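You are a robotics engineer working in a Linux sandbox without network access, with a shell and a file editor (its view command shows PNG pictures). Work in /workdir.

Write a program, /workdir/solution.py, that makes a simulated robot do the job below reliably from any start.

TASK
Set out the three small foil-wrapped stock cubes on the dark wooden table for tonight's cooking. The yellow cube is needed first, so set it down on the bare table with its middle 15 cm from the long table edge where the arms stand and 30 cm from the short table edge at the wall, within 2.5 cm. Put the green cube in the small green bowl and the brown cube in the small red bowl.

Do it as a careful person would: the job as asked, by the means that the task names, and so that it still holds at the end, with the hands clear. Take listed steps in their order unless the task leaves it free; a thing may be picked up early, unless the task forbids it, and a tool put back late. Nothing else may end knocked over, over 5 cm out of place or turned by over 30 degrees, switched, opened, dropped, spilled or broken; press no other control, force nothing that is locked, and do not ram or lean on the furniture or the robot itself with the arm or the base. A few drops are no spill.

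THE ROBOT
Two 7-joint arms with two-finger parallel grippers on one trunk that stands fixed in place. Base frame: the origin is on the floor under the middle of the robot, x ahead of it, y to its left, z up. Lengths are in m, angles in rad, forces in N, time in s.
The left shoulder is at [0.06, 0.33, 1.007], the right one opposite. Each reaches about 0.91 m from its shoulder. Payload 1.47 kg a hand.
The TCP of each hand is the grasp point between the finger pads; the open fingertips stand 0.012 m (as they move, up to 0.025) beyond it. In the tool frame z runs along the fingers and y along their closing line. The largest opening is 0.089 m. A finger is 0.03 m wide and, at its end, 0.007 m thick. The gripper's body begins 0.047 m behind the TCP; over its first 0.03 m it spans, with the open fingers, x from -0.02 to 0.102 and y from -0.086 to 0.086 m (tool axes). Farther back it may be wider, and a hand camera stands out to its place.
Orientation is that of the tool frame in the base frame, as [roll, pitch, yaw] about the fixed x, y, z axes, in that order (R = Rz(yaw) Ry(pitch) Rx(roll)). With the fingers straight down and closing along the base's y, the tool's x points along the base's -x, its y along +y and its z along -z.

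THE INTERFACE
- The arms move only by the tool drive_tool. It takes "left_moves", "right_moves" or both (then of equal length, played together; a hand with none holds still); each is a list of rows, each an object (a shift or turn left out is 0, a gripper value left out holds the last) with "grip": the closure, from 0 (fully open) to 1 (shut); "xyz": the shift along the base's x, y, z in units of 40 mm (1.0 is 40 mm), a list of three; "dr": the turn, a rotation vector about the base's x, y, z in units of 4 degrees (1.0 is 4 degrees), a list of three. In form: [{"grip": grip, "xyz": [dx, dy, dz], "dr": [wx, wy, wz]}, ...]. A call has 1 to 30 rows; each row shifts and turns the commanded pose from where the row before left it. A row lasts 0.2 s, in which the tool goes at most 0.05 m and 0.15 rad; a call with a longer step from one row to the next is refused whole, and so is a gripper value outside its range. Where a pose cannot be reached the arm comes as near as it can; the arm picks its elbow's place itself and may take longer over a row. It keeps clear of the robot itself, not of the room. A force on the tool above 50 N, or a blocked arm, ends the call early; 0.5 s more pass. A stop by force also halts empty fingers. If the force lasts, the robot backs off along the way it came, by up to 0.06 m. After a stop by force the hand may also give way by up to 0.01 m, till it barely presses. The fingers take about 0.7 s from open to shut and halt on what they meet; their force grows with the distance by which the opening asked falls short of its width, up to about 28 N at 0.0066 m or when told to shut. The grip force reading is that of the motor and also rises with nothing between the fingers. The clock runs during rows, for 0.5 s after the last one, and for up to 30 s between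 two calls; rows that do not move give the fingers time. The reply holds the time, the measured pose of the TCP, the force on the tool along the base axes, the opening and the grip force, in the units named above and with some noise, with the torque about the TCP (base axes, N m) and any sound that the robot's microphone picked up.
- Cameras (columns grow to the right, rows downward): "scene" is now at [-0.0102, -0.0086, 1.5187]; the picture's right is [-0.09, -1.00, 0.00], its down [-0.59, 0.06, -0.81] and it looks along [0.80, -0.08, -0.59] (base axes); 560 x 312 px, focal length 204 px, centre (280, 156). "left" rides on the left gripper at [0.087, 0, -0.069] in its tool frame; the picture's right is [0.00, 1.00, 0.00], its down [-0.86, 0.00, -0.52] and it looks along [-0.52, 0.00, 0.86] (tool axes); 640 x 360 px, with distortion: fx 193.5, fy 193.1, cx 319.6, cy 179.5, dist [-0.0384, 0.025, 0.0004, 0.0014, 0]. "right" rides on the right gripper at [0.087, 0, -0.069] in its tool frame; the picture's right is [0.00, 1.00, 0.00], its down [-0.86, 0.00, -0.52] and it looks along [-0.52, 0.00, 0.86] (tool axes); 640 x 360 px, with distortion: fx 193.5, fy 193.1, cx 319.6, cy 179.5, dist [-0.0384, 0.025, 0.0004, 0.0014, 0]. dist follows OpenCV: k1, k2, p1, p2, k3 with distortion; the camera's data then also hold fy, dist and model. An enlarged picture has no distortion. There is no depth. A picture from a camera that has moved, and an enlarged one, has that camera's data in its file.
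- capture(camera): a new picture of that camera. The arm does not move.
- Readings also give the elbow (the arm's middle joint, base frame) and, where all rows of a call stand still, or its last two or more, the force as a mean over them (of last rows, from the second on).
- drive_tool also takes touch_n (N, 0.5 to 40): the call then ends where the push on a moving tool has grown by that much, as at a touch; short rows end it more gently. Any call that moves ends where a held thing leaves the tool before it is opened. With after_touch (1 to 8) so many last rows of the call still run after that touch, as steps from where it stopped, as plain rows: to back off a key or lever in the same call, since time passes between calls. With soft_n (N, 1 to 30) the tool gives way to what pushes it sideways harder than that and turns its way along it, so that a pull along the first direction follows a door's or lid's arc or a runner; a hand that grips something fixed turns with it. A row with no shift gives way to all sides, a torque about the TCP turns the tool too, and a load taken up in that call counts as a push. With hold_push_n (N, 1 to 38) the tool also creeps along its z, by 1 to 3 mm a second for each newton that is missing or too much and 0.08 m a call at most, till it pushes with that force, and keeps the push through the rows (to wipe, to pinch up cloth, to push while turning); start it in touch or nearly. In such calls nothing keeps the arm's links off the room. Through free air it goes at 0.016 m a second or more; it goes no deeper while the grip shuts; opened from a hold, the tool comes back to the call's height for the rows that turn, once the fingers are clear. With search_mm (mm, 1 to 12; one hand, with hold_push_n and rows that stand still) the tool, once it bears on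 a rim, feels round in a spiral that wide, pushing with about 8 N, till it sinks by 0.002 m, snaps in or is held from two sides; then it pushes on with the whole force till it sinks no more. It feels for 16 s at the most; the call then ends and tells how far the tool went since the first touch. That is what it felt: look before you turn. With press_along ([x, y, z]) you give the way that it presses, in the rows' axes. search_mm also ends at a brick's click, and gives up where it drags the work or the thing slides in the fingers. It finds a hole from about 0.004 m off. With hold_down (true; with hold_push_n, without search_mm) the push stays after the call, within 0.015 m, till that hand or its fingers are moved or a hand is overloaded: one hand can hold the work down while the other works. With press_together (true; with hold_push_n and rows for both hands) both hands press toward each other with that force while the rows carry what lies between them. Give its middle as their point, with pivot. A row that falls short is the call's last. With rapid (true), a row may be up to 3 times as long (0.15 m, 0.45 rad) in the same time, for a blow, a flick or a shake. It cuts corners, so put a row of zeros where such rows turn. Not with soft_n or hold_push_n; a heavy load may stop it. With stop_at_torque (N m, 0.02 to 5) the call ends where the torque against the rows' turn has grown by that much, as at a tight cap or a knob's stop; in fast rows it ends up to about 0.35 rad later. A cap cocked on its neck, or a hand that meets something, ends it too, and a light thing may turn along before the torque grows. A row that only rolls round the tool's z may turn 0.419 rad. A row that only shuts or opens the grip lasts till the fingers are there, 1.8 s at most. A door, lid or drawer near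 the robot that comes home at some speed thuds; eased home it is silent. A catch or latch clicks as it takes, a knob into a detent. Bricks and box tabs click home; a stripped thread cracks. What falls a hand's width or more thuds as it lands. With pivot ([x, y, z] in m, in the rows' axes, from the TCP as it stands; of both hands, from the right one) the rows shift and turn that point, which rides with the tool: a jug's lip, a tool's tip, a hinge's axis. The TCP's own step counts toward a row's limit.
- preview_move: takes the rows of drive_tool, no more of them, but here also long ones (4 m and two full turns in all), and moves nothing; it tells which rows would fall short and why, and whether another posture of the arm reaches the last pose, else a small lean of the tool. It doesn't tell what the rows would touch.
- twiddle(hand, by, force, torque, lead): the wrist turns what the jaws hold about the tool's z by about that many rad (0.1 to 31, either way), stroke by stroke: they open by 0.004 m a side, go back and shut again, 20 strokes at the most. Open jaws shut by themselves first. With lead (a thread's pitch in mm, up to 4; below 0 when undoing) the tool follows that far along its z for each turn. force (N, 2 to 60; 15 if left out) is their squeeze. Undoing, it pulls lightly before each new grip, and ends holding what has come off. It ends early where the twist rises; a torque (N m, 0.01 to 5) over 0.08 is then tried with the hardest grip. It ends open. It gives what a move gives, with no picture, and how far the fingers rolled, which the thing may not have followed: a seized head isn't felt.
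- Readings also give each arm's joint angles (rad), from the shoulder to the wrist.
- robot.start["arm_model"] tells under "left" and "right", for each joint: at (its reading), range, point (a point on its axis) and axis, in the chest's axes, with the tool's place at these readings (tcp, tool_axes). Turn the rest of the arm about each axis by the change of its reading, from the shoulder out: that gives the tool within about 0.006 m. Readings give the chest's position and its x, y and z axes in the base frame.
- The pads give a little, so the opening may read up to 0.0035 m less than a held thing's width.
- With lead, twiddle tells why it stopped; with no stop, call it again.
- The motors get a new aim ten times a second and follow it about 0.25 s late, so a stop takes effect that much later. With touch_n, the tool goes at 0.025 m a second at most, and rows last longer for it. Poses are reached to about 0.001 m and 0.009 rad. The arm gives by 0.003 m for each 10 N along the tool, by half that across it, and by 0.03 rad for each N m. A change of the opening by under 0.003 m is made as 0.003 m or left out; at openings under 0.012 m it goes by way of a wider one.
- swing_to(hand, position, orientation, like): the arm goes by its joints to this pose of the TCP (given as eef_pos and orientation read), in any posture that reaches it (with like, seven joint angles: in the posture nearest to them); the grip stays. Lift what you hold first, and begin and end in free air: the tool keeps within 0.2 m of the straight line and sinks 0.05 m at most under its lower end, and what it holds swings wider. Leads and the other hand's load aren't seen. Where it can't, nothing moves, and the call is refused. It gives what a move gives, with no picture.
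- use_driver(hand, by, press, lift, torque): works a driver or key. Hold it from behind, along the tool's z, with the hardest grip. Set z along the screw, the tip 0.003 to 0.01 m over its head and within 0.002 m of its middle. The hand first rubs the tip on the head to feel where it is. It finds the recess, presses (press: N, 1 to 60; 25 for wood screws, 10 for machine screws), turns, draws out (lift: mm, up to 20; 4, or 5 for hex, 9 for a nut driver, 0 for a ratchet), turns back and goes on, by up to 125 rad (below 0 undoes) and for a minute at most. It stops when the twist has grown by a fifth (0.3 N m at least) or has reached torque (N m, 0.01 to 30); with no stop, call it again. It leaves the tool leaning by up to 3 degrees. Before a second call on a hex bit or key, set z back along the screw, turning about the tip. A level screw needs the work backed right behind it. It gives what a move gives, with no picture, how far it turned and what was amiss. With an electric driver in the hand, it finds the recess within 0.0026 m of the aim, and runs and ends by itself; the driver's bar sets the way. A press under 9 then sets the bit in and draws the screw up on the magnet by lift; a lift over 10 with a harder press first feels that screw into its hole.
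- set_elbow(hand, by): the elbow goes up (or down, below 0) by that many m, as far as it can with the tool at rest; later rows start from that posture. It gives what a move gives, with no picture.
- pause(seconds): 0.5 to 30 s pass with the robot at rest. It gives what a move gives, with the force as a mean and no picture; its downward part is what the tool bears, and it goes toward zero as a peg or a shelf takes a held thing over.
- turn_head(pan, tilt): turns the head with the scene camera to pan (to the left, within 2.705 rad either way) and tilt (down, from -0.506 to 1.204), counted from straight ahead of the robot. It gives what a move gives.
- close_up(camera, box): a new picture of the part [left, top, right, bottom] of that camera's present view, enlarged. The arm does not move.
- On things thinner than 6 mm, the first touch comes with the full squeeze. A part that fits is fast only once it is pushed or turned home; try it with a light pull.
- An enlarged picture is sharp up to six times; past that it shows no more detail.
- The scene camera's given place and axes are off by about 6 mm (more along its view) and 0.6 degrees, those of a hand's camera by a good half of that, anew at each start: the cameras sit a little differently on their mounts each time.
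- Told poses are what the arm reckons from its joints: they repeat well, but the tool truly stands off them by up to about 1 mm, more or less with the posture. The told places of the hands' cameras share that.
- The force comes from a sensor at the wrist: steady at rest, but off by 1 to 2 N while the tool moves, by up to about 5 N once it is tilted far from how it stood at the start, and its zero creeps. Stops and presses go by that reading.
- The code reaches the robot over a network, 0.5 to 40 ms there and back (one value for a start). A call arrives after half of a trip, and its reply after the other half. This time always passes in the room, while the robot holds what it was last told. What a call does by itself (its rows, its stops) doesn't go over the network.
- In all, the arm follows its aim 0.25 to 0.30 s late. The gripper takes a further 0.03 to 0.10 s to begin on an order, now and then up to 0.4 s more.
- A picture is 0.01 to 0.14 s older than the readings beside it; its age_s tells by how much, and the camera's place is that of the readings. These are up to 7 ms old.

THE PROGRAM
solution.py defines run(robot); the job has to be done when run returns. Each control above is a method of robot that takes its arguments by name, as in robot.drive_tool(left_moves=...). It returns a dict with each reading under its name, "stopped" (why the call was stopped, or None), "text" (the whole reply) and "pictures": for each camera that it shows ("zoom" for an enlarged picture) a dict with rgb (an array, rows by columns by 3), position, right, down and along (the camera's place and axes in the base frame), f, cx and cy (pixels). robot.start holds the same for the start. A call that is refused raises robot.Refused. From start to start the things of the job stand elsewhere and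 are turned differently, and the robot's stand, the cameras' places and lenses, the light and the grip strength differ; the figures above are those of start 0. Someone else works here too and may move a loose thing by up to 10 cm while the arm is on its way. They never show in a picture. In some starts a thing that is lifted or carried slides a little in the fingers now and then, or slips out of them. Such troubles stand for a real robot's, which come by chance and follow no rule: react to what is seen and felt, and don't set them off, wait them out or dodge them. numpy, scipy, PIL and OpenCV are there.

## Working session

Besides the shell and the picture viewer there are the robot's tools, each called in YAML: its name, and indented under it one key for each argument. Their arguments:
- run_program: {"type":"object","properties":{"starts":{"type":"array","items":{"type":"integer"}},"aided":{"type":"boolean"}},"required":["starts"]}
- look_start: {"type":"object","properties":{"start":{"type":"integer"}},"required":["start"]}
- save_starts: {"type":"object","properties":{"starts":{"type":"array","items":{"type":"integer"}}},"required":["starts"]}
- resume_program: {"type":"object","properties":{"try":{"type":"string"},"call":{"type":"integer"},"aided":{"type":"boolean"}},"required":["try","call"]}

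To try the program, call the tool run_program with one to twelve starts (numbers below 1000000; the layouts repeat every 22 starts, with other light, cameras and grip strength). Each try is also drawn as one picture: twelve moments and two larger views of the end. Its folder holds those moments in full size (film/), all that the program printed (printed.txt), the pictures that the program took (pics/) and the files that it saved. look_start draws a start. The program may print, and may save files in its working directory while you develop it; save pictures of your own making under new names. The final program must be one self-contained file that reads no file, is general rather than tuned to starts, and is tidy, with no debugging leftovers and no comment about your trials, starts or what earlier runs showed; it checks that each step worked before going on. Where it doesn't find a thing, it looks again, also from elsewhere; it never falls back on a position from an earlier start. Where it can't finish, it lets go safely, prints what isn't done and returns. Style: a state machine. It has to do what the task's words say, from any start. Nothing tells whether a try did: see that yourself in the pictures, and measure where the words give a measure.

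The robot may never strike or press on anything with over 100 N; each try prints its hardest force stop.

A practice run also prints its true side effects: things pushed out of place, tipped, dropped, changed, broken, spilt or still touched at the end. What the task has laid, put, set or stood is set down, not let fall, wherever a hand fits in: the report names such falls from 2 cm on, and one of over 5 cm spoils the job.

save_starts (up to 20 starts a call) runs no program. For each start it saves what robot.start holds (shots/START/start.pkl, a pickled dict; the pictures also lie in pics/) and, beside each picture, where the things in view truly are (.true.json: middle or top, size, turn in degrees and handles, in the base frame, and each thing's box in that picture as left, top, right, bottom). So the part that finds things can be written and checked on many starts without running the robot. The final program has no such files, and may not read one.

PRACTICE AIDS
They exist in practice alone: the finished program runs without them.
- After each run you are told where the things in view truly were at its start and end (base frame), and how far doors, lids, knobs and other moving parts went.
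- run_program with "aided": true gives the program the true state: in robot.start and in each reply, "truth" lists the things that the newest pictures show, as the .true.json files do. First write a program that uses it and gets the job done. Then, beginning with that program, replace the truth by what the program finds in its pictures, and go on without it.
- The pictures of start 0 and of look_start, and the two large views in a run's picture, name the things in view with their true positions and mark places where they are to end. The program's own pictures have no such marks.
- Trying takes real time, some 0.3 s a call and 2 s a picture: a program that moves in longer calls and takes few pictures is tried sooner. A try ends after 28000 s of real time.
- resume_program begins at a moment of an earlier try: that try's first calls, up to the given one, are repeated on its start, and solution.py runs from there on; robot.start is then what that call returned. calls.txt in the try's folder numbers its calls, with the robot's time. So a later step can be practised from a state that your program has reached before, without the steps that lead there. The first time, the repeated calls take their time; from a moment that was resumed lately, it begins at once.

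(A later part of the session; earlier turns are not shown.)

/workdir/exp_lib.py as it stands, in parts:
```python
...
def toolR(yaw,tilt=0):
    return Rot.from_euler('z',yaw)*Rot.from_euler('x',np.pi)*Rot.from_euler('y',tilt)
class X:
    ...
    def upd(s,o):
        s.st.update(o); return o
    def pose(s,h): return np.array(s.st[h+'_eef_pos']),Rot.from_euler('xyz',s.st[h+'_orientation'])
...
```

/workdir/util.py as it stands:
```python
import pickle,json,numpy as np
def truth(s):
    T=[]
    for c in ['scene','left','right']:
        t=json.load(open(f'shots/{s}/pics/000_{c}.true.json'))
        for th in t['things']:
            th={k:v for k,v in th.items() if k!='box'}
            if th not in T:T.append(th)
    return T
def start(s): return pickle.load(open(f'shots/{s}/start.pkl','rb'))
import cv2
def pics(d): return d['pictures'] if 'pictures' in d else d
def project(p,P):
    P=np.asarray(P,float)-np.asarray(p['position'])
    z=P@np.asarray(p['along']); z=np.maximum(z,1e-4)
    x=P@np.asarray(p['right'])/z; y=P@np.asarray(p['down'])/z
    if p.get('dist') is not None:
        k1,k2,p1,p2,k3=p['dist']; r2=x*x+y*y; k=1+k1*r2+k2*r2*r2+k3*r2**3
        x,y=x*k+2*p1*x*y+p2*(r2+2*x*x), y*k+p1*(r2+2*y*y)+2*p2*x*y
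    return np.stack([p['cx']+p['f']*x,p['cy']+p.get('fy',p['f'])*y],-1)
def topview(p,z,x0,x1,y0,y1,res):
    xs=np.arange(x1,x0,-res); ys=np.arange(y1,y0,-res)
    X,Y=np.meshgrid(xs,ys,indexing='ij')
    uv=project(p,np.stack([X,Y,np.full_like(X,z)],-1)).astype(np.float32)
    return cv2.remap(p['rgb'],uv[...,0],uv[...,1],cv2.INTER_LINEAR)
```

```bash
cd /workdir; ls runs/003_start0 runs/003_start0/*/; cut -c1-330 runs/003_start0/printed.txt | grep -v "^[a-m] {"; grep "^[bd] {" runs/003_start0/printed.txt; head -5 runs/003_start0/calls.txt | cut -c1-300
```

```text
runs/003_start0:
a.pkl
b.pkl
c.pkl
calls.txt
d.pkl
e.pkl
f.pkl
film
film.png
g.pkl
h.pkl
i.pkl
j.pkl
k.pkl
l.pkl
m.pkl
pics
printed.txt
solution.py

runs/003_start0/film/:
00_0s.png
01_5s.png
02_12s.png
03_17s.png
04_23s.png
05_28s.png
06_33s.png
07_39s.png
08_46s.png
09_53s.png
10_57s.png
11_57s.png

runs/003_start0/pics/:
000_left.json
000_left.png
000_right.json
000_right.png
000_scene.json
000_scene.png
042_right.json
042_right.png
043_zoom.json
043_zoom.png
045_right.json
045_right.png
046_zoom.json
046_zoom.png
049_right.json
049_right.png
051_right.json
051_right.png
053_right.json
053_right.png
055_right.json
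055_right.png
058_right.json
058_right.png
060_right.json
060_right.png
062_right.json
062_right.png
063_scene.json
063_scene.png
064_zoom.json
064_zoom.png
['stopped', 'text', 'time', 'left_eef_pos', 'left_orientation', 'left_ft_force', 'left_moment', 'left_gripper_width', 'left_finger_force', 'left_joint angles', 'left_elbow', 'right_eef_pos', 'right_orientation', 'right_ft_force', 'right_moment', 'right_gripper_width', 'right_finger_force', 'right_joint angles', 'right_elbow', 'c
go left [0.36 0.33 1.19] -> [0.3592, 0.3308, 1.1899] [-3.14, 0.0, 3.139] F [0.3, -0.2, 0.1] w 0.0888 0.0 q [0.469, -0.538, -0.29, 1.861, -0.148, 1.798, -2.958] el [-0.029, 0.392, 1.284] stop None t 2.0 [] 3.86
time: 2.0
left_eef_pos: [0.3592, 0.3308, 1.1899]
left_orientation: [-3.14, 0.0, 3.139]
left_ft_force: [0.3, -0.2, 0.1]
left_moment: [0.03, 0.05, 0.0]
left_gripper_width: 0.0888
left_finger_force: 0.0
left_joint angles: [0.469, -0.538, -0.29, 1.861, -0.148, 1.798, -2.958]
left_elbow: [-0.029, 0.392, 1.284]
right_eef_pos: [0.3266, -0.2164, 1.1912]
right_orientation: [3.142, 0.0, 3.14]
right_ft_force: [0.1, 0.0, -0.1]
right_moment: [0.0, 0.02, -0.01]
right_gripper_width: 0.0888
right_finger_force: 0.1
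right_joint angles: [1.169, -0.627, -0.435, 1.866, -0.258, 1.847, -2.402]
right_elbow: [0.0282, -0.4609, 1.2719]
left joints allow a turn about the tool's z of: [1.396, -6.283]
chest position: [-0.0001, 0.0002, 1.0072]
chest axes: [[1.0, 0.0, 0.0], [0.0, 1.0, 0.0], [0.0, 0.0, 1.0]]
head pan, tilt: [-0.094, 0.63]
go right [ 0.5  -0.35  1.08] -> [0.5004, -0.3495, 1.0802] [3.138, -0.003, 2.618] F [0.2, 0.4, 0.4] w 0.0888 0.1 q [1.107, -0.267, -1.007, 1.85, -0.223, 1.44, -2.473] el [0.0772, -0.3951, 1.297] stop None t 4.0 [] 3.73
go right [ 0.52 -0.38  0.95] -> [0.5195, -0.3802, 0.9498] [3.138, -0.002, 2.618] F [0.0, 0.1, 0.0] w 0.0888 0.0 q [1.126, -0.017, -1.232, 2.1, -0.014, 1.049, -2.717] el [0.1101, -0.34, 1.3004] stop None t 5.5 [] 2.81
go right None -> [0.5196, -0.3799, 0.9499] [3.138, 0.0, 2.62] F [-0.1, -0.1, -0.1] w 0.0888 0.2 q [1.126, -0.019, -1.23, 2.1, -0.017, 1.047, -2.716] el [0.1101, -0.3411, 1.2998] stop None t 6.2 [] 2.03
go right [ 0.52 -0.38  0.91] -> [0.52, -0.3811, 0.9225] [3.14, 0.0, 2.618] F [0.0, 0.1, 0.2] w 0.0888 0.1 q [1.091, 0.075, -1.22, 2.143, 0.087, 0.974, -2.794] el [0.1221, -0.3172, 1.2981] stop stopped in row 9 (right hand): the force on the tool changed by as much as was asked; the commanded pose now lies on the row's line, as f
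time: 8.5
left_eef_pos: [0.3595, 0.3303, 1.19]
left_orientation: [-3.142, 0.0, 3.139]
left_ft_force: [0.0, 0.0, -0.1]
left_moment: [0.0, 0.01, 0.01]
left_gripper_width: 0.0888
left_finger_force: 0.0
left_joint angles: [0.469, -0.536, -0.288, 1.859, -0.15, 1.799, -2.957]
left_elbow: [-0.0281, 0.3911, 1.285]
right_eef_pos: [0.52, -0.3811, 0.9225]
right_orientation: [3.14, 0.0, 2.618]
right_ft_force: [0.0, 0.1, 0.2]
right_moment: [-0.01, 0.02, 0.0]
right_gripper_width: 0.0888
right_finger_force: 0.1
right_joint angles: [1.091, 0.075, -1.22, 2.143, 0.087, 0.974, -2.794]
right_elbow: [0.1221, -0.3172, 1.2981]
right joints allow a turn about the tool's z of: [6.283, -0.175]
chest position: [-0.0001, 0.0002, 1.0072]
chest axes: [[1.0, 0.0, 0.0], [0.0, 1.0, 0.0001], [0.0, -0.0001, 1.0]]
head pan, tilt: [-0.094, 0.63]
stopped in row 9 (right hand): the force on the tool changed by as much as was asked; the commanded pose now lies on the row's line, as far along as the tool got
pause [0.52, -0.3809, 0.9225] [-0.1, -0.3, 0.4]
go right [ 0.52 -0.38  0.95] -> [0.5199, -0.379, 0.9497] [3.137, 0.0, 2.62] F [-0.1, 0.2, 0.1] w 0.0888 0.0 q [1.112, -0.017, -1.215, 2.1, -0.014, 1.045, -2.716] el [0.1099, -0.3401, 1.3] stop None t 10.3 [] 1.76
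go right [ 0.52 -0.38  0.95] -> [0.52, -0.3801, 0.9508] [3.14, 0.001, 2.618] F [-0.3, 0.2, 0.0] w 0.0668 0.1 q [1.11, -0.019, -1.213, 2.098, -0.019, 1.049, -2.712] el [0.1099, -0.3401, 1.3] stop None t 11.6 [] 2.34
go right None -> [0.52, -0.3801, 0.9508] [3.142, 0.001, 2.618] F [-0.3, 0.2, -0.1] w 0.0668 0.0 q [1.11, -0.019, -1.213, 2.098, -0.019, 1.049, -2.712] el [0.1099, -0.3401, 1.3] stop None t 12.4 [] 2.1
go right [ 0.52 -0.38  0.91] -> [0.5199, -0.3803, 0.9297] [3.142, 0.0, 2.618] F [-0.1, -0.2, 0.3] w 0.0668 0.1 q [1.089, 0.045, -1.21, 2.133, 0.052, 0.991, -2.766] el [0.1179, -0.3242, 1.299] stop stopped in row 8 (right hand): the force on the tool changed by as much as was asked; the commanded pose now lies on the row's line, 
pause [0.5199, -0.3802, 0.9297] [0.0, -0.1, 0.6]
go right [ 0.52 -0.38  0.95] -> [0.5195, -0.3803, 0.9494] [3.14, 0.002, 2.62] F [-0.1, -0.1, -0.2] w 0.0668 0.0 q [1.098, -0.019, -1.201, 2.101, -0.019, 1.045, -2.714] el [0.1099, -0.3399, 1.3] stop None t 16.3 [] 1.64
go right [ 0.52 -0.38  0.95] -> [0.5208, -0.3799, 0.9506] [3.14, 0.002, 2.62] F [0.1, 0.1, -0.1] w 0.0488 0.1 q [1.096, -0.01, -1.201, 2.094, -0.012, 1.049, -2.717] el [0.111, -0.3378, 1.3001] stop None t 17.2 [] 1.7
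go right None -> [0.5208, -0.3798, 0.9506] [3.14, 0.002, 2.62] F [0.1, 0.1, -0.2] w 0.0488 0.1 q [1.096, -0.012, -1.201, 2.096, -0.012, 1.049, -2.717] el [0.111, -0.3378, 1.3001] stop None t 18.0 [] 1.91
go right [ 0.52 -0.38  0.91] -> [0.5198, -0.3801, 0.9334] [3.14, 0.002, 2.617] F [-0.1, 0.3, 0.4] w 0.0488 0.1 q [1.08, 0.035, -1.197, 2.128, 0.038, 1.0, -2.758] el [0.117, -0.327, 1.2989] stop stopped in row 7 (right hand): the force on the tool changed by as much as was asked; the commanded pose now lies on the row's line, as 
pause [0.5198, -0.3801, 0.9334] [-0.3, 0.3, 0.4]
go right [ 0.52 -0.38  0.95] -> [0.5203, -0.3803, 0.9496] [3.14, 0.002, 2.617] F [-0.4, 0.2, -0.1] w 0.0488 0.1 q [1.086, -0.016, -1.19, 2.1, -0.016, 1.045, -2.716] el [0.1101, -0.34, 1.2999] stop None t 21.6 [] 1.39
go right [ 0.52 -0.38  0.95] -> [0.52, -0.379, 0.9497] [3.14, 0.002, 2.617] F [-0.2, 0.1, -0.2] w 0.036 0.1 q [1.086, -0.017, -1.187, 2.1, -0.017, 1.045, -2.712] el [0.1101, -0.34, 1.2999] stop None t 22.6 [] 1.63
go right None -> [0.52, -0.3791, 0.9497] [3.14, 0.002, 2.617] F [-0.4, -0.1, -0.1] w 0.036 0.0 q [1.086, -0.017, -1.187, 2.1, -0.017, 1.045, -2.712] el [0.1101, -0.34, 1.2999] stop None t 23.4 [] 1.98
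go right [ 0.52 -0.38  0.91] -> [0.5199, -0.38, 0.9346] [3.14, 0.002, 2.617] F [-0.3, -0.5, 0.6] w 0.036 0.2 q [1.072, 0.026, -1.187, 2.126, 0.03, 1.004, -2.749] el [0.1161, -0.3291, 1.2988] stop stopped in row 6 (right hand): the force on the tool changed by as much as was asked; the commanded pose now lies on the row's line, a
pause [0.52, -0.3799, 0.9347] [-0.3, -0.4, 0.3]
go right [ 0.52 -0.38  0.95] -> [0.5201, -0.3796, 0.9493] [3.139, 0.002, 2.62] F [-0.3, 0.3, 0.0] w 0.036 0.1 q [1.073, -0.014, -1.178, 2.1, -0.012, 1.044, -2.717] el [0.11, -0.3388, 1.2999] stop None t 26.9 [] 1.48
go right [ 0.52 -0.38  0.95] -> [0.5203, -0.38, 0.9506] [3.139, 0.002, 2.62] F [-0.3, -0.2, -0.3] w 0.022 0.0 q [1.073, -0.016, -1.176, 2.098, -0.016, 1.047, -2.716] el [0.11, -0.3399, 1.2999] stop None t 27.9 [] 1.77
go right None -> [0.5202, -0.38, 0.9505] [3.14, 0.002, 2.62] F [-0.3, -0.2, -0.3] w 0.022 0.0 q [1.073, -0.016, -1.176, 2.098, -0.016, 1.047, -2.716] el [0.11, -0.3399, 1.2999] stop None t 28.6 [] 1.63
go right [ 0.52 -0.38  0.91] -> [0.5198, -0.3811, 0.9353] [3.14, 0.002, 2.62] F [-0.5, 0.1, 0.2] w 0.022 0.0 q [1.058, 0.026, -1.176, 2.124, 0.03, 1.005, -2.752] el [0.1162, -0.3301, 1.2989] stop stopped in row 6 (right hand): the force on the tool changed by as much as was asked; the commanded pose now lies on the row's line, a
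pause [0.5201, -0.3802, 0.9353] [-0.3, 0.0, -0.1]
go right [ 0.52 -0.38  0.95] -> [0.5198, -0.3796, 0.9499] [3.139, 0.002, 2.621] F [-0.1, 0.3, 0.0] w 0.022 0.1 q [1.063, -0.019, -1.166, 2.101, -0.017, 1.045, -2.716] el [0.1091, -0.3401, 1.2999] stop None t 32.2 [] 1.58
go right [ 0.52 -0.38  0.95] -> [0.5195, -0.3807, 0.9499] [3.139, 0.002, 2.62] F [0.1, 0.2, 0.0] w 0.0 22.3 q [1.061, -0.019, -1.166, 2.101, -0.017, 1.045, -2.717] el [0.11, -0.34, 1.3] stop None t 33.1 [] 1.85
go right None -> [0.5195, -0.3807, 0.9499] [3.139, 0.002, 2.62] F [-0.1, 0.1, 0.2] w 0.0 22.9 q [1.061, -0.019, -1.166, 2.101, -0.017, 1.045, -2.717] el [0.11, -0.34, 1.3] stop None t 33.9 [] 2.49
go right [ 0.52 -0.38  0.91] -> [0.5201, -0.3809, 0.9346] [3.139, 0.002, 2.62] F [0.2, 0.3, 0.9] w 0.0 22.3 q [1.047, 0.028, -1.166, 2.126, 0.031, 1.002, -2.756] el [0.1161, -0.329, 1.299] stop stopped in row 6 (right hand): the force on the tool changed by as much as was asked; the commanded pose now lies on the row's line, as 
pause [0.5201, -0.3798, 0.9345] [-0.2, 0.0, 0.6]
go right [ 0.52 -0.38  0.95] -> [0.5203, -0.3805, 0.9496] [3.139, 0.002, 2.621] F [0.0, 0.2, -0.4] w 0.0 23.0 q [1.051, -0.014, -1.157, 2.1, -0.012, 1.045, -2.721] el [0.11, -0.3391, 1.3001] stop None t 37.4 [] 1.72
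go right [ 0.5  -0.3   1.05] -> [0.5002, -0.2991, 1.0508] [3.139, 0.002, 2.621] F [-0.3, 0.4, -0.3] w 0.0488 0.0 q [1.075, -0.229, -0.908, 1.943, -0.183, 1.342, -2.398] el [0.0802, -0.38, 1.3002] stop None t 38.9 [] 2.95
go right [ 0.499 -0.077  1.03 ] -> [0.4994, -0.079, 1.0298] [-3.138, -0.003, -3.079] F [-0.3, 0.0, 0.0] w 0.0488 0.1 q [1.21, 0.127, -0.735, 1.744, 0.086, 1.309, -2.749] el [0.1201, -0.271, 1.2929] stop None t 41.4 [] 4.81
go right [ 0.499 -0.077  0.98 ] -> [0.4986, -0.0759, 0.9798] [-3.138, -0.003, -3.079] F [0.0, -0.1, -0.1] w 0.0488 0.0 q [1.276, 0.166, -0.801, 1.859, 0.126, 1.175, -2.773] el [0.1209, -0.2599, 1.2899] stop None t 43.3 [] 3.12
go right [ 0.499 -0.077  0.938] -> [0.4985, -0.0766, 0.9376] [-3.136, -0.003, -3.079] F [-0.2, 0.2, 0.3] w 0.0488 0.1 q [1.25, 0.208, -0.773, 1.939, 0.162, 1.063, -2.8] el [0.1261, -0.249, 1.286] stop None t 45.6 [] 3.66
go right None -> [0.4984, -0.0767, 0.9376] [-3.136, -0.003, -3.07] F [0.1, 0.0, 0.2] w 0.028 28.0 q [1.248, 0.206, -0.771, 1.939, 0.162, 1.063, -2.808] el [0.126, -0.2501, 1.286] stop None t 46.8 [] 2.56
go right [ 0.499 -0.077  1.   ] -> [0.4989, -0.0763, 0.9995] [-3.137, -0.005, -3.068] F [0.3, 0.2, -0.2] w 0.028 27.7 q [1.237, 0.148, -0.761, 1.812, 0.106, 1.229, -2.768] el [0.121, -0.2651, 1.2911] stop None t 47.8 [] 3.16
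go right [ 0.629 -0.009  1.   ] -> [0.6292, -0.01, 1.0011] [-3.137, -0.003, -3.07] F [-0.1, 0.0, -0.2] w 0.028 28.1 q [0.829, 0.791, -0.649, 0.911, 0.44, 1.56, -2.883] el [0.2439, -0.176, 1.1839] stop None t 50.0 [] 6.52
go right [ 0.629 -0.009  0.93 ] -> [0.6292, -0.0082, 0.9465] [-3.138, -0.004, -3.068] F [-0.1, 0.3, 0.5] w 0.028 27.6 q [0.894, 0.789, -0.67, 1.094, 0.461, 1.401, -2.915] el [0.2339, -0.1661, 1.1841] stop stopped in row 14 (right hand): the force on the tool changed by as much as was asked; the commanded pose now lies on the row
go right None -> [0.6293, -0.008, 0.9452] [-3.138, -0.004, -3.068] F [0.0, 0.3, 0.2] w 0.03 0.1 q [0.894, 0.789, -0.67, 1.098, 0.461, 1.4, -2.915] el [0.2339, -0.1661, 1.1841] stop None t 55.5 [] 3.64
go right [ 0.629 -0.009  1.02 ] -> [0.6284, -0.0095, 1.0198] [-3.138, -0.004, -3.068] F [-0.2, 0.0, -0.7] w 0.03 0.1 q [0.796, 0.801, -0.634, 0.822, 0.436, 1.623, -2.868] el [0.2498, -0.18, 1.1799] stop None t 57.0 [] 2.21
b {'zoom': {'position': array([ 0.4132, -0.0845,  1.0992]), 'right': array([-0.0633,  0.998 , -0.0037]), 'down': array([0.8557, 0.0562, 0.5143]), 'along': array([ 0.5135,  0.0294, -0.8576]), 'f': 378.2, 'cx': 320.0, 'cy': 238.1, 'age_s': 0.037, 'rgb': (358, 640, 3)}} None
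d {'zoom': {'position': array([ 0.412 , -0.0818,  1.0493]), 'right': array([-0.0634,  0.998 , -0.004 ]), 'down': array([0.8559, 0.0564, 0.5142]), 'along': array([ 0.5133,  0.0291, -0.8577]), 'f': 427.4, 'cx': 319.5, 'cy': 133.0, 'age_s': 0.021, 'rgb': (358, 640, 3)}} None
1 2.0 s drive_tool
2 4.0 s drive_tool
3 5.5 s drive_tool
4 6.2 s drive_tool
5 8.5 s drive_tool
```

View /workdir/runs/003_start0/film.png

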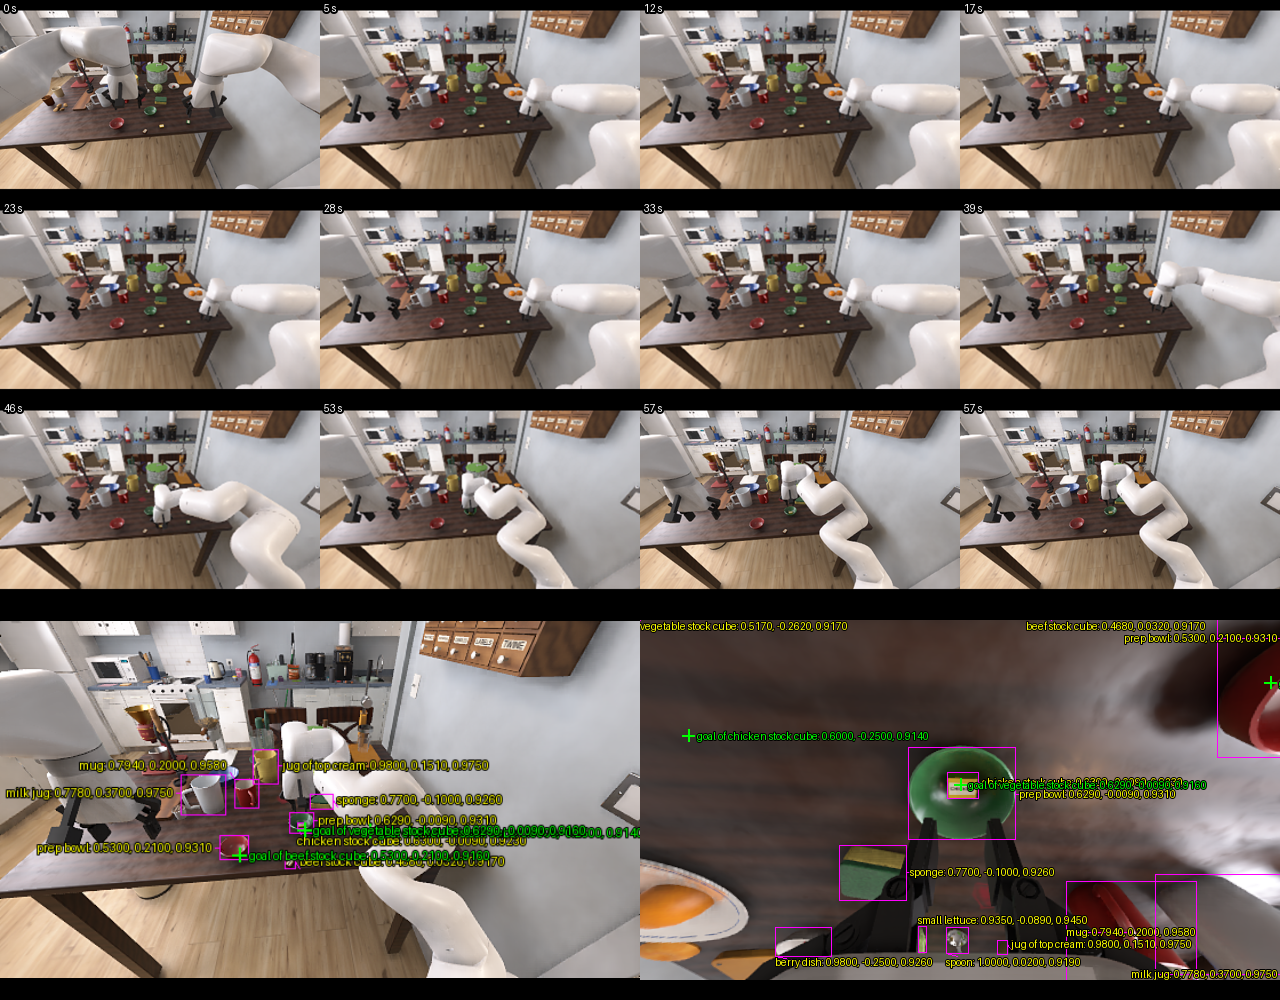

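```bash
cd /workdir; python3 -c "
from util import *
ims=[]
for n in 'abcdefghijkm':
    o=pickle.load(open(f'runs/003_start0/{n}.pkl','rb'))
    if n=='a':print(o.keys(),o['text'][:600])
    im=list(o['pictures'].values())[0]['rgb']
    im=cv2.copyMakeBorder(im,0,360-im.shape[0],0,640-im.shape[1],0).copy()
    cv2.putText(im,n,(5,20),0,0.8,(255,255,0),2)
    ims.append(im)
cv2.imwrite('pics/e1.png',np.vstack([np.hstack(ims[i:i+3]) for i in range(0,12,3)])[...,::-1])
"
```

```text
dict_keys(['stopped', 'text', 'taken', 'truth', 'pictures']) taken
```

View /workdir/pics/e1.png

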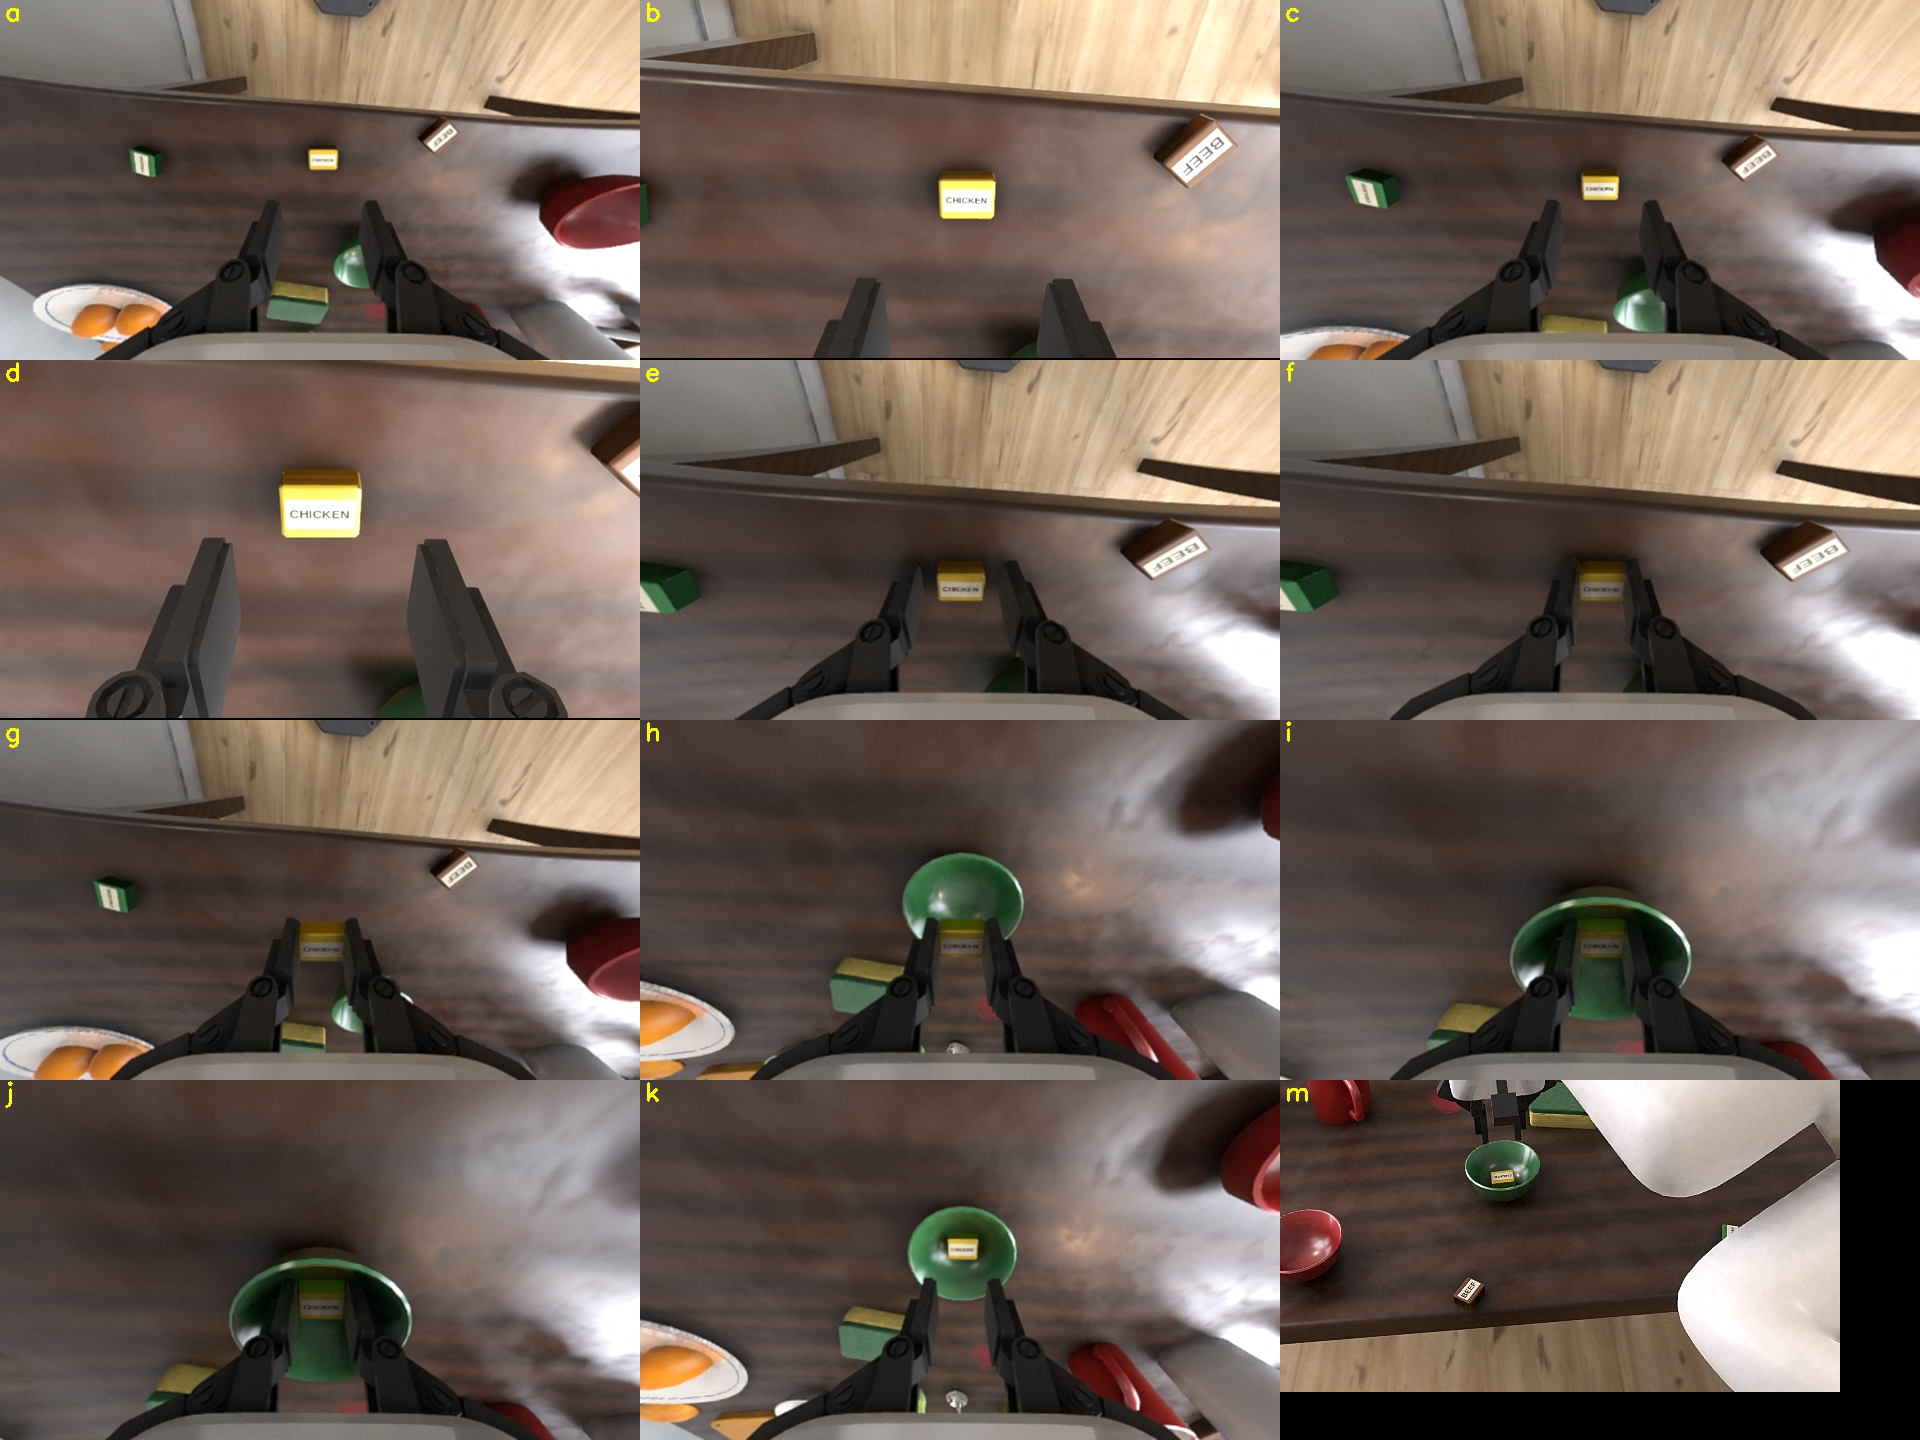

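```bash
cd /workdir; cat exp_lib.py > solution.py; cat >> solution.py <<'E'
def glide(x,h,p,yaw,tilt=0,grip=None):
    p0,R0=x.pose(h); y0,t0=x.ang[h]
    n=int(max(2,np.ceil(np.linalg.norm(np.array(p)-p0)/0.045),np.ceil(np.hypot(yaw-y0,tilt-t0)/0.13)))
    rows=[];Rp=R0
    for i in range(1,n+1):
        R=toolR(y0+(yaw-y0)*i/n,t0+(tilt-t0)*i/n)
        row={'xyz':list((np.array(p)-p0)/n/0.04),'dr':list(np.degrees((R*Rp.inv()).as_rotvec())/4)}
        if grip is not None: row['grip']=grip
        rows.append(row);Rp=R
    for i in range(0,n,30):
        o=x.upd(x.r.drive_tool(**{h+'_moves':rows[i:i+30]}))
    x.ang[h]=(yaw,tilt)
    print(h,np.round(p,3),round(np.degrees(yaw)),round(np.degrees(tilt)),'err',np.round(np.array(o[h+'_eef_pos'])-p,4),round(np.degrees((x.pose(h)[1]*toolR(yaw,tilt).inv()).magnitude()),1),'q',o[h+'_joint angles'],'el',o[h+'_elbow'],o['stopped'],o['time'])
def snap(x,name,cam,box=None):
    o=x.r.capture(camera=cam) if box is None else x.r.close_up(camera=cam,box=box)
    x.log.append((name,cam,list(o['pictures'].values())[0],o.get('truth'),{k:v for k,v in x.st.items() if k.startswith(('left_','right_'))}))
    t=o['truth']; t=t['things'] if isinstance(t,dict) else t
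    return t
def run(robot):
    x=X(robot); x.ang={'left':(-np.pi,0),'right':(np.pi,0)}
    D=np.radians
    o=x.upd(robot.set_elbow(hand='right',by=0.1)); print('elbow',robot.start['right_elbow'],o['right_elbow'],o['stopped'],o['right_joint angles'],o['time'])
    glide(x,'left',[0.36,0.42,1.15],D(-140),grip=0.45)
    glide(x,'right',[0.40,-0.32,1.15],D(140),grip=0.45)
    robot.turn_head(pan=0.0,tilt=0.8)
    T=snap(x,'scene','scene')
    T+=snap(x,'zoomL','scene',[140,112,300,201])
    T+=snap(x,'zoomR','scene',[260,112,420,201])
    T+=snap(x,'parkL','left'); T+=snap(x,'parkR','right')
    e=[t for t in T if t['name'].startswith('edge')][0]['top']; fx,wy=e[0]-0.14,e[1]-0.3
    things=[]
    for t in T:
        if ('cube' in t['name'] or t['name']=='prep bowl') and not any(u['centre']==t['centre'] for u in things): things.append(t)
    glide(x,'right',[fx+0.07,wy+0.15,1.08],D(100)); snap(x,'corner','right')
    rng=np.random.default_rng(int(abs(robot.start['left_eef_pos'][1])*1e4))
    for h,sh,sg in [('right',np.array([0.06,-0.33]),1),('left',np.array([0.06,0.33]),-1)]:
        for t in things:
            p=np.array(t['centre'][:2])
            if (p[1]<(e[1]+0.27))!=(h=='right'): continue
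            d=p-sh; r=np.linalg.norm(d); hd=np.arctan2(d[1],d[0])
            tilt=0 if r<0.66 else -D(15) if r<0.73 else -D(25)
            yaw=hd+sg*(np.pi-D(rng.uniform(10,95) if tilt==0 else rng.uniform(10,35)))
            glide(x,h,[*(p+rng.normal(0,0.008,2)),0.995],yaw,tilt,grip=0.45 if 'cube' in t['name'] else 0.72)
            snap(x,'hover '+t['name'],h)
        if h=='right':
            o=robot.preview_move(right_moves=[{'xyz':[1,0,0]},{'xyz':[12,0,0]},{'dr':[0,0,40]}]); print({k:v for k,v in o.items()})
            o=robot.preview_move(right_moves=[{'xyz':[-1,0,0]}]); print({k:v for k,v in o.items()})
            glide(x,'right',[0.40,-0.32,1.15],D(140))
    pickle.dump(x.log,open('log.pkl','wb'))
E
```

```text
(no output)
```

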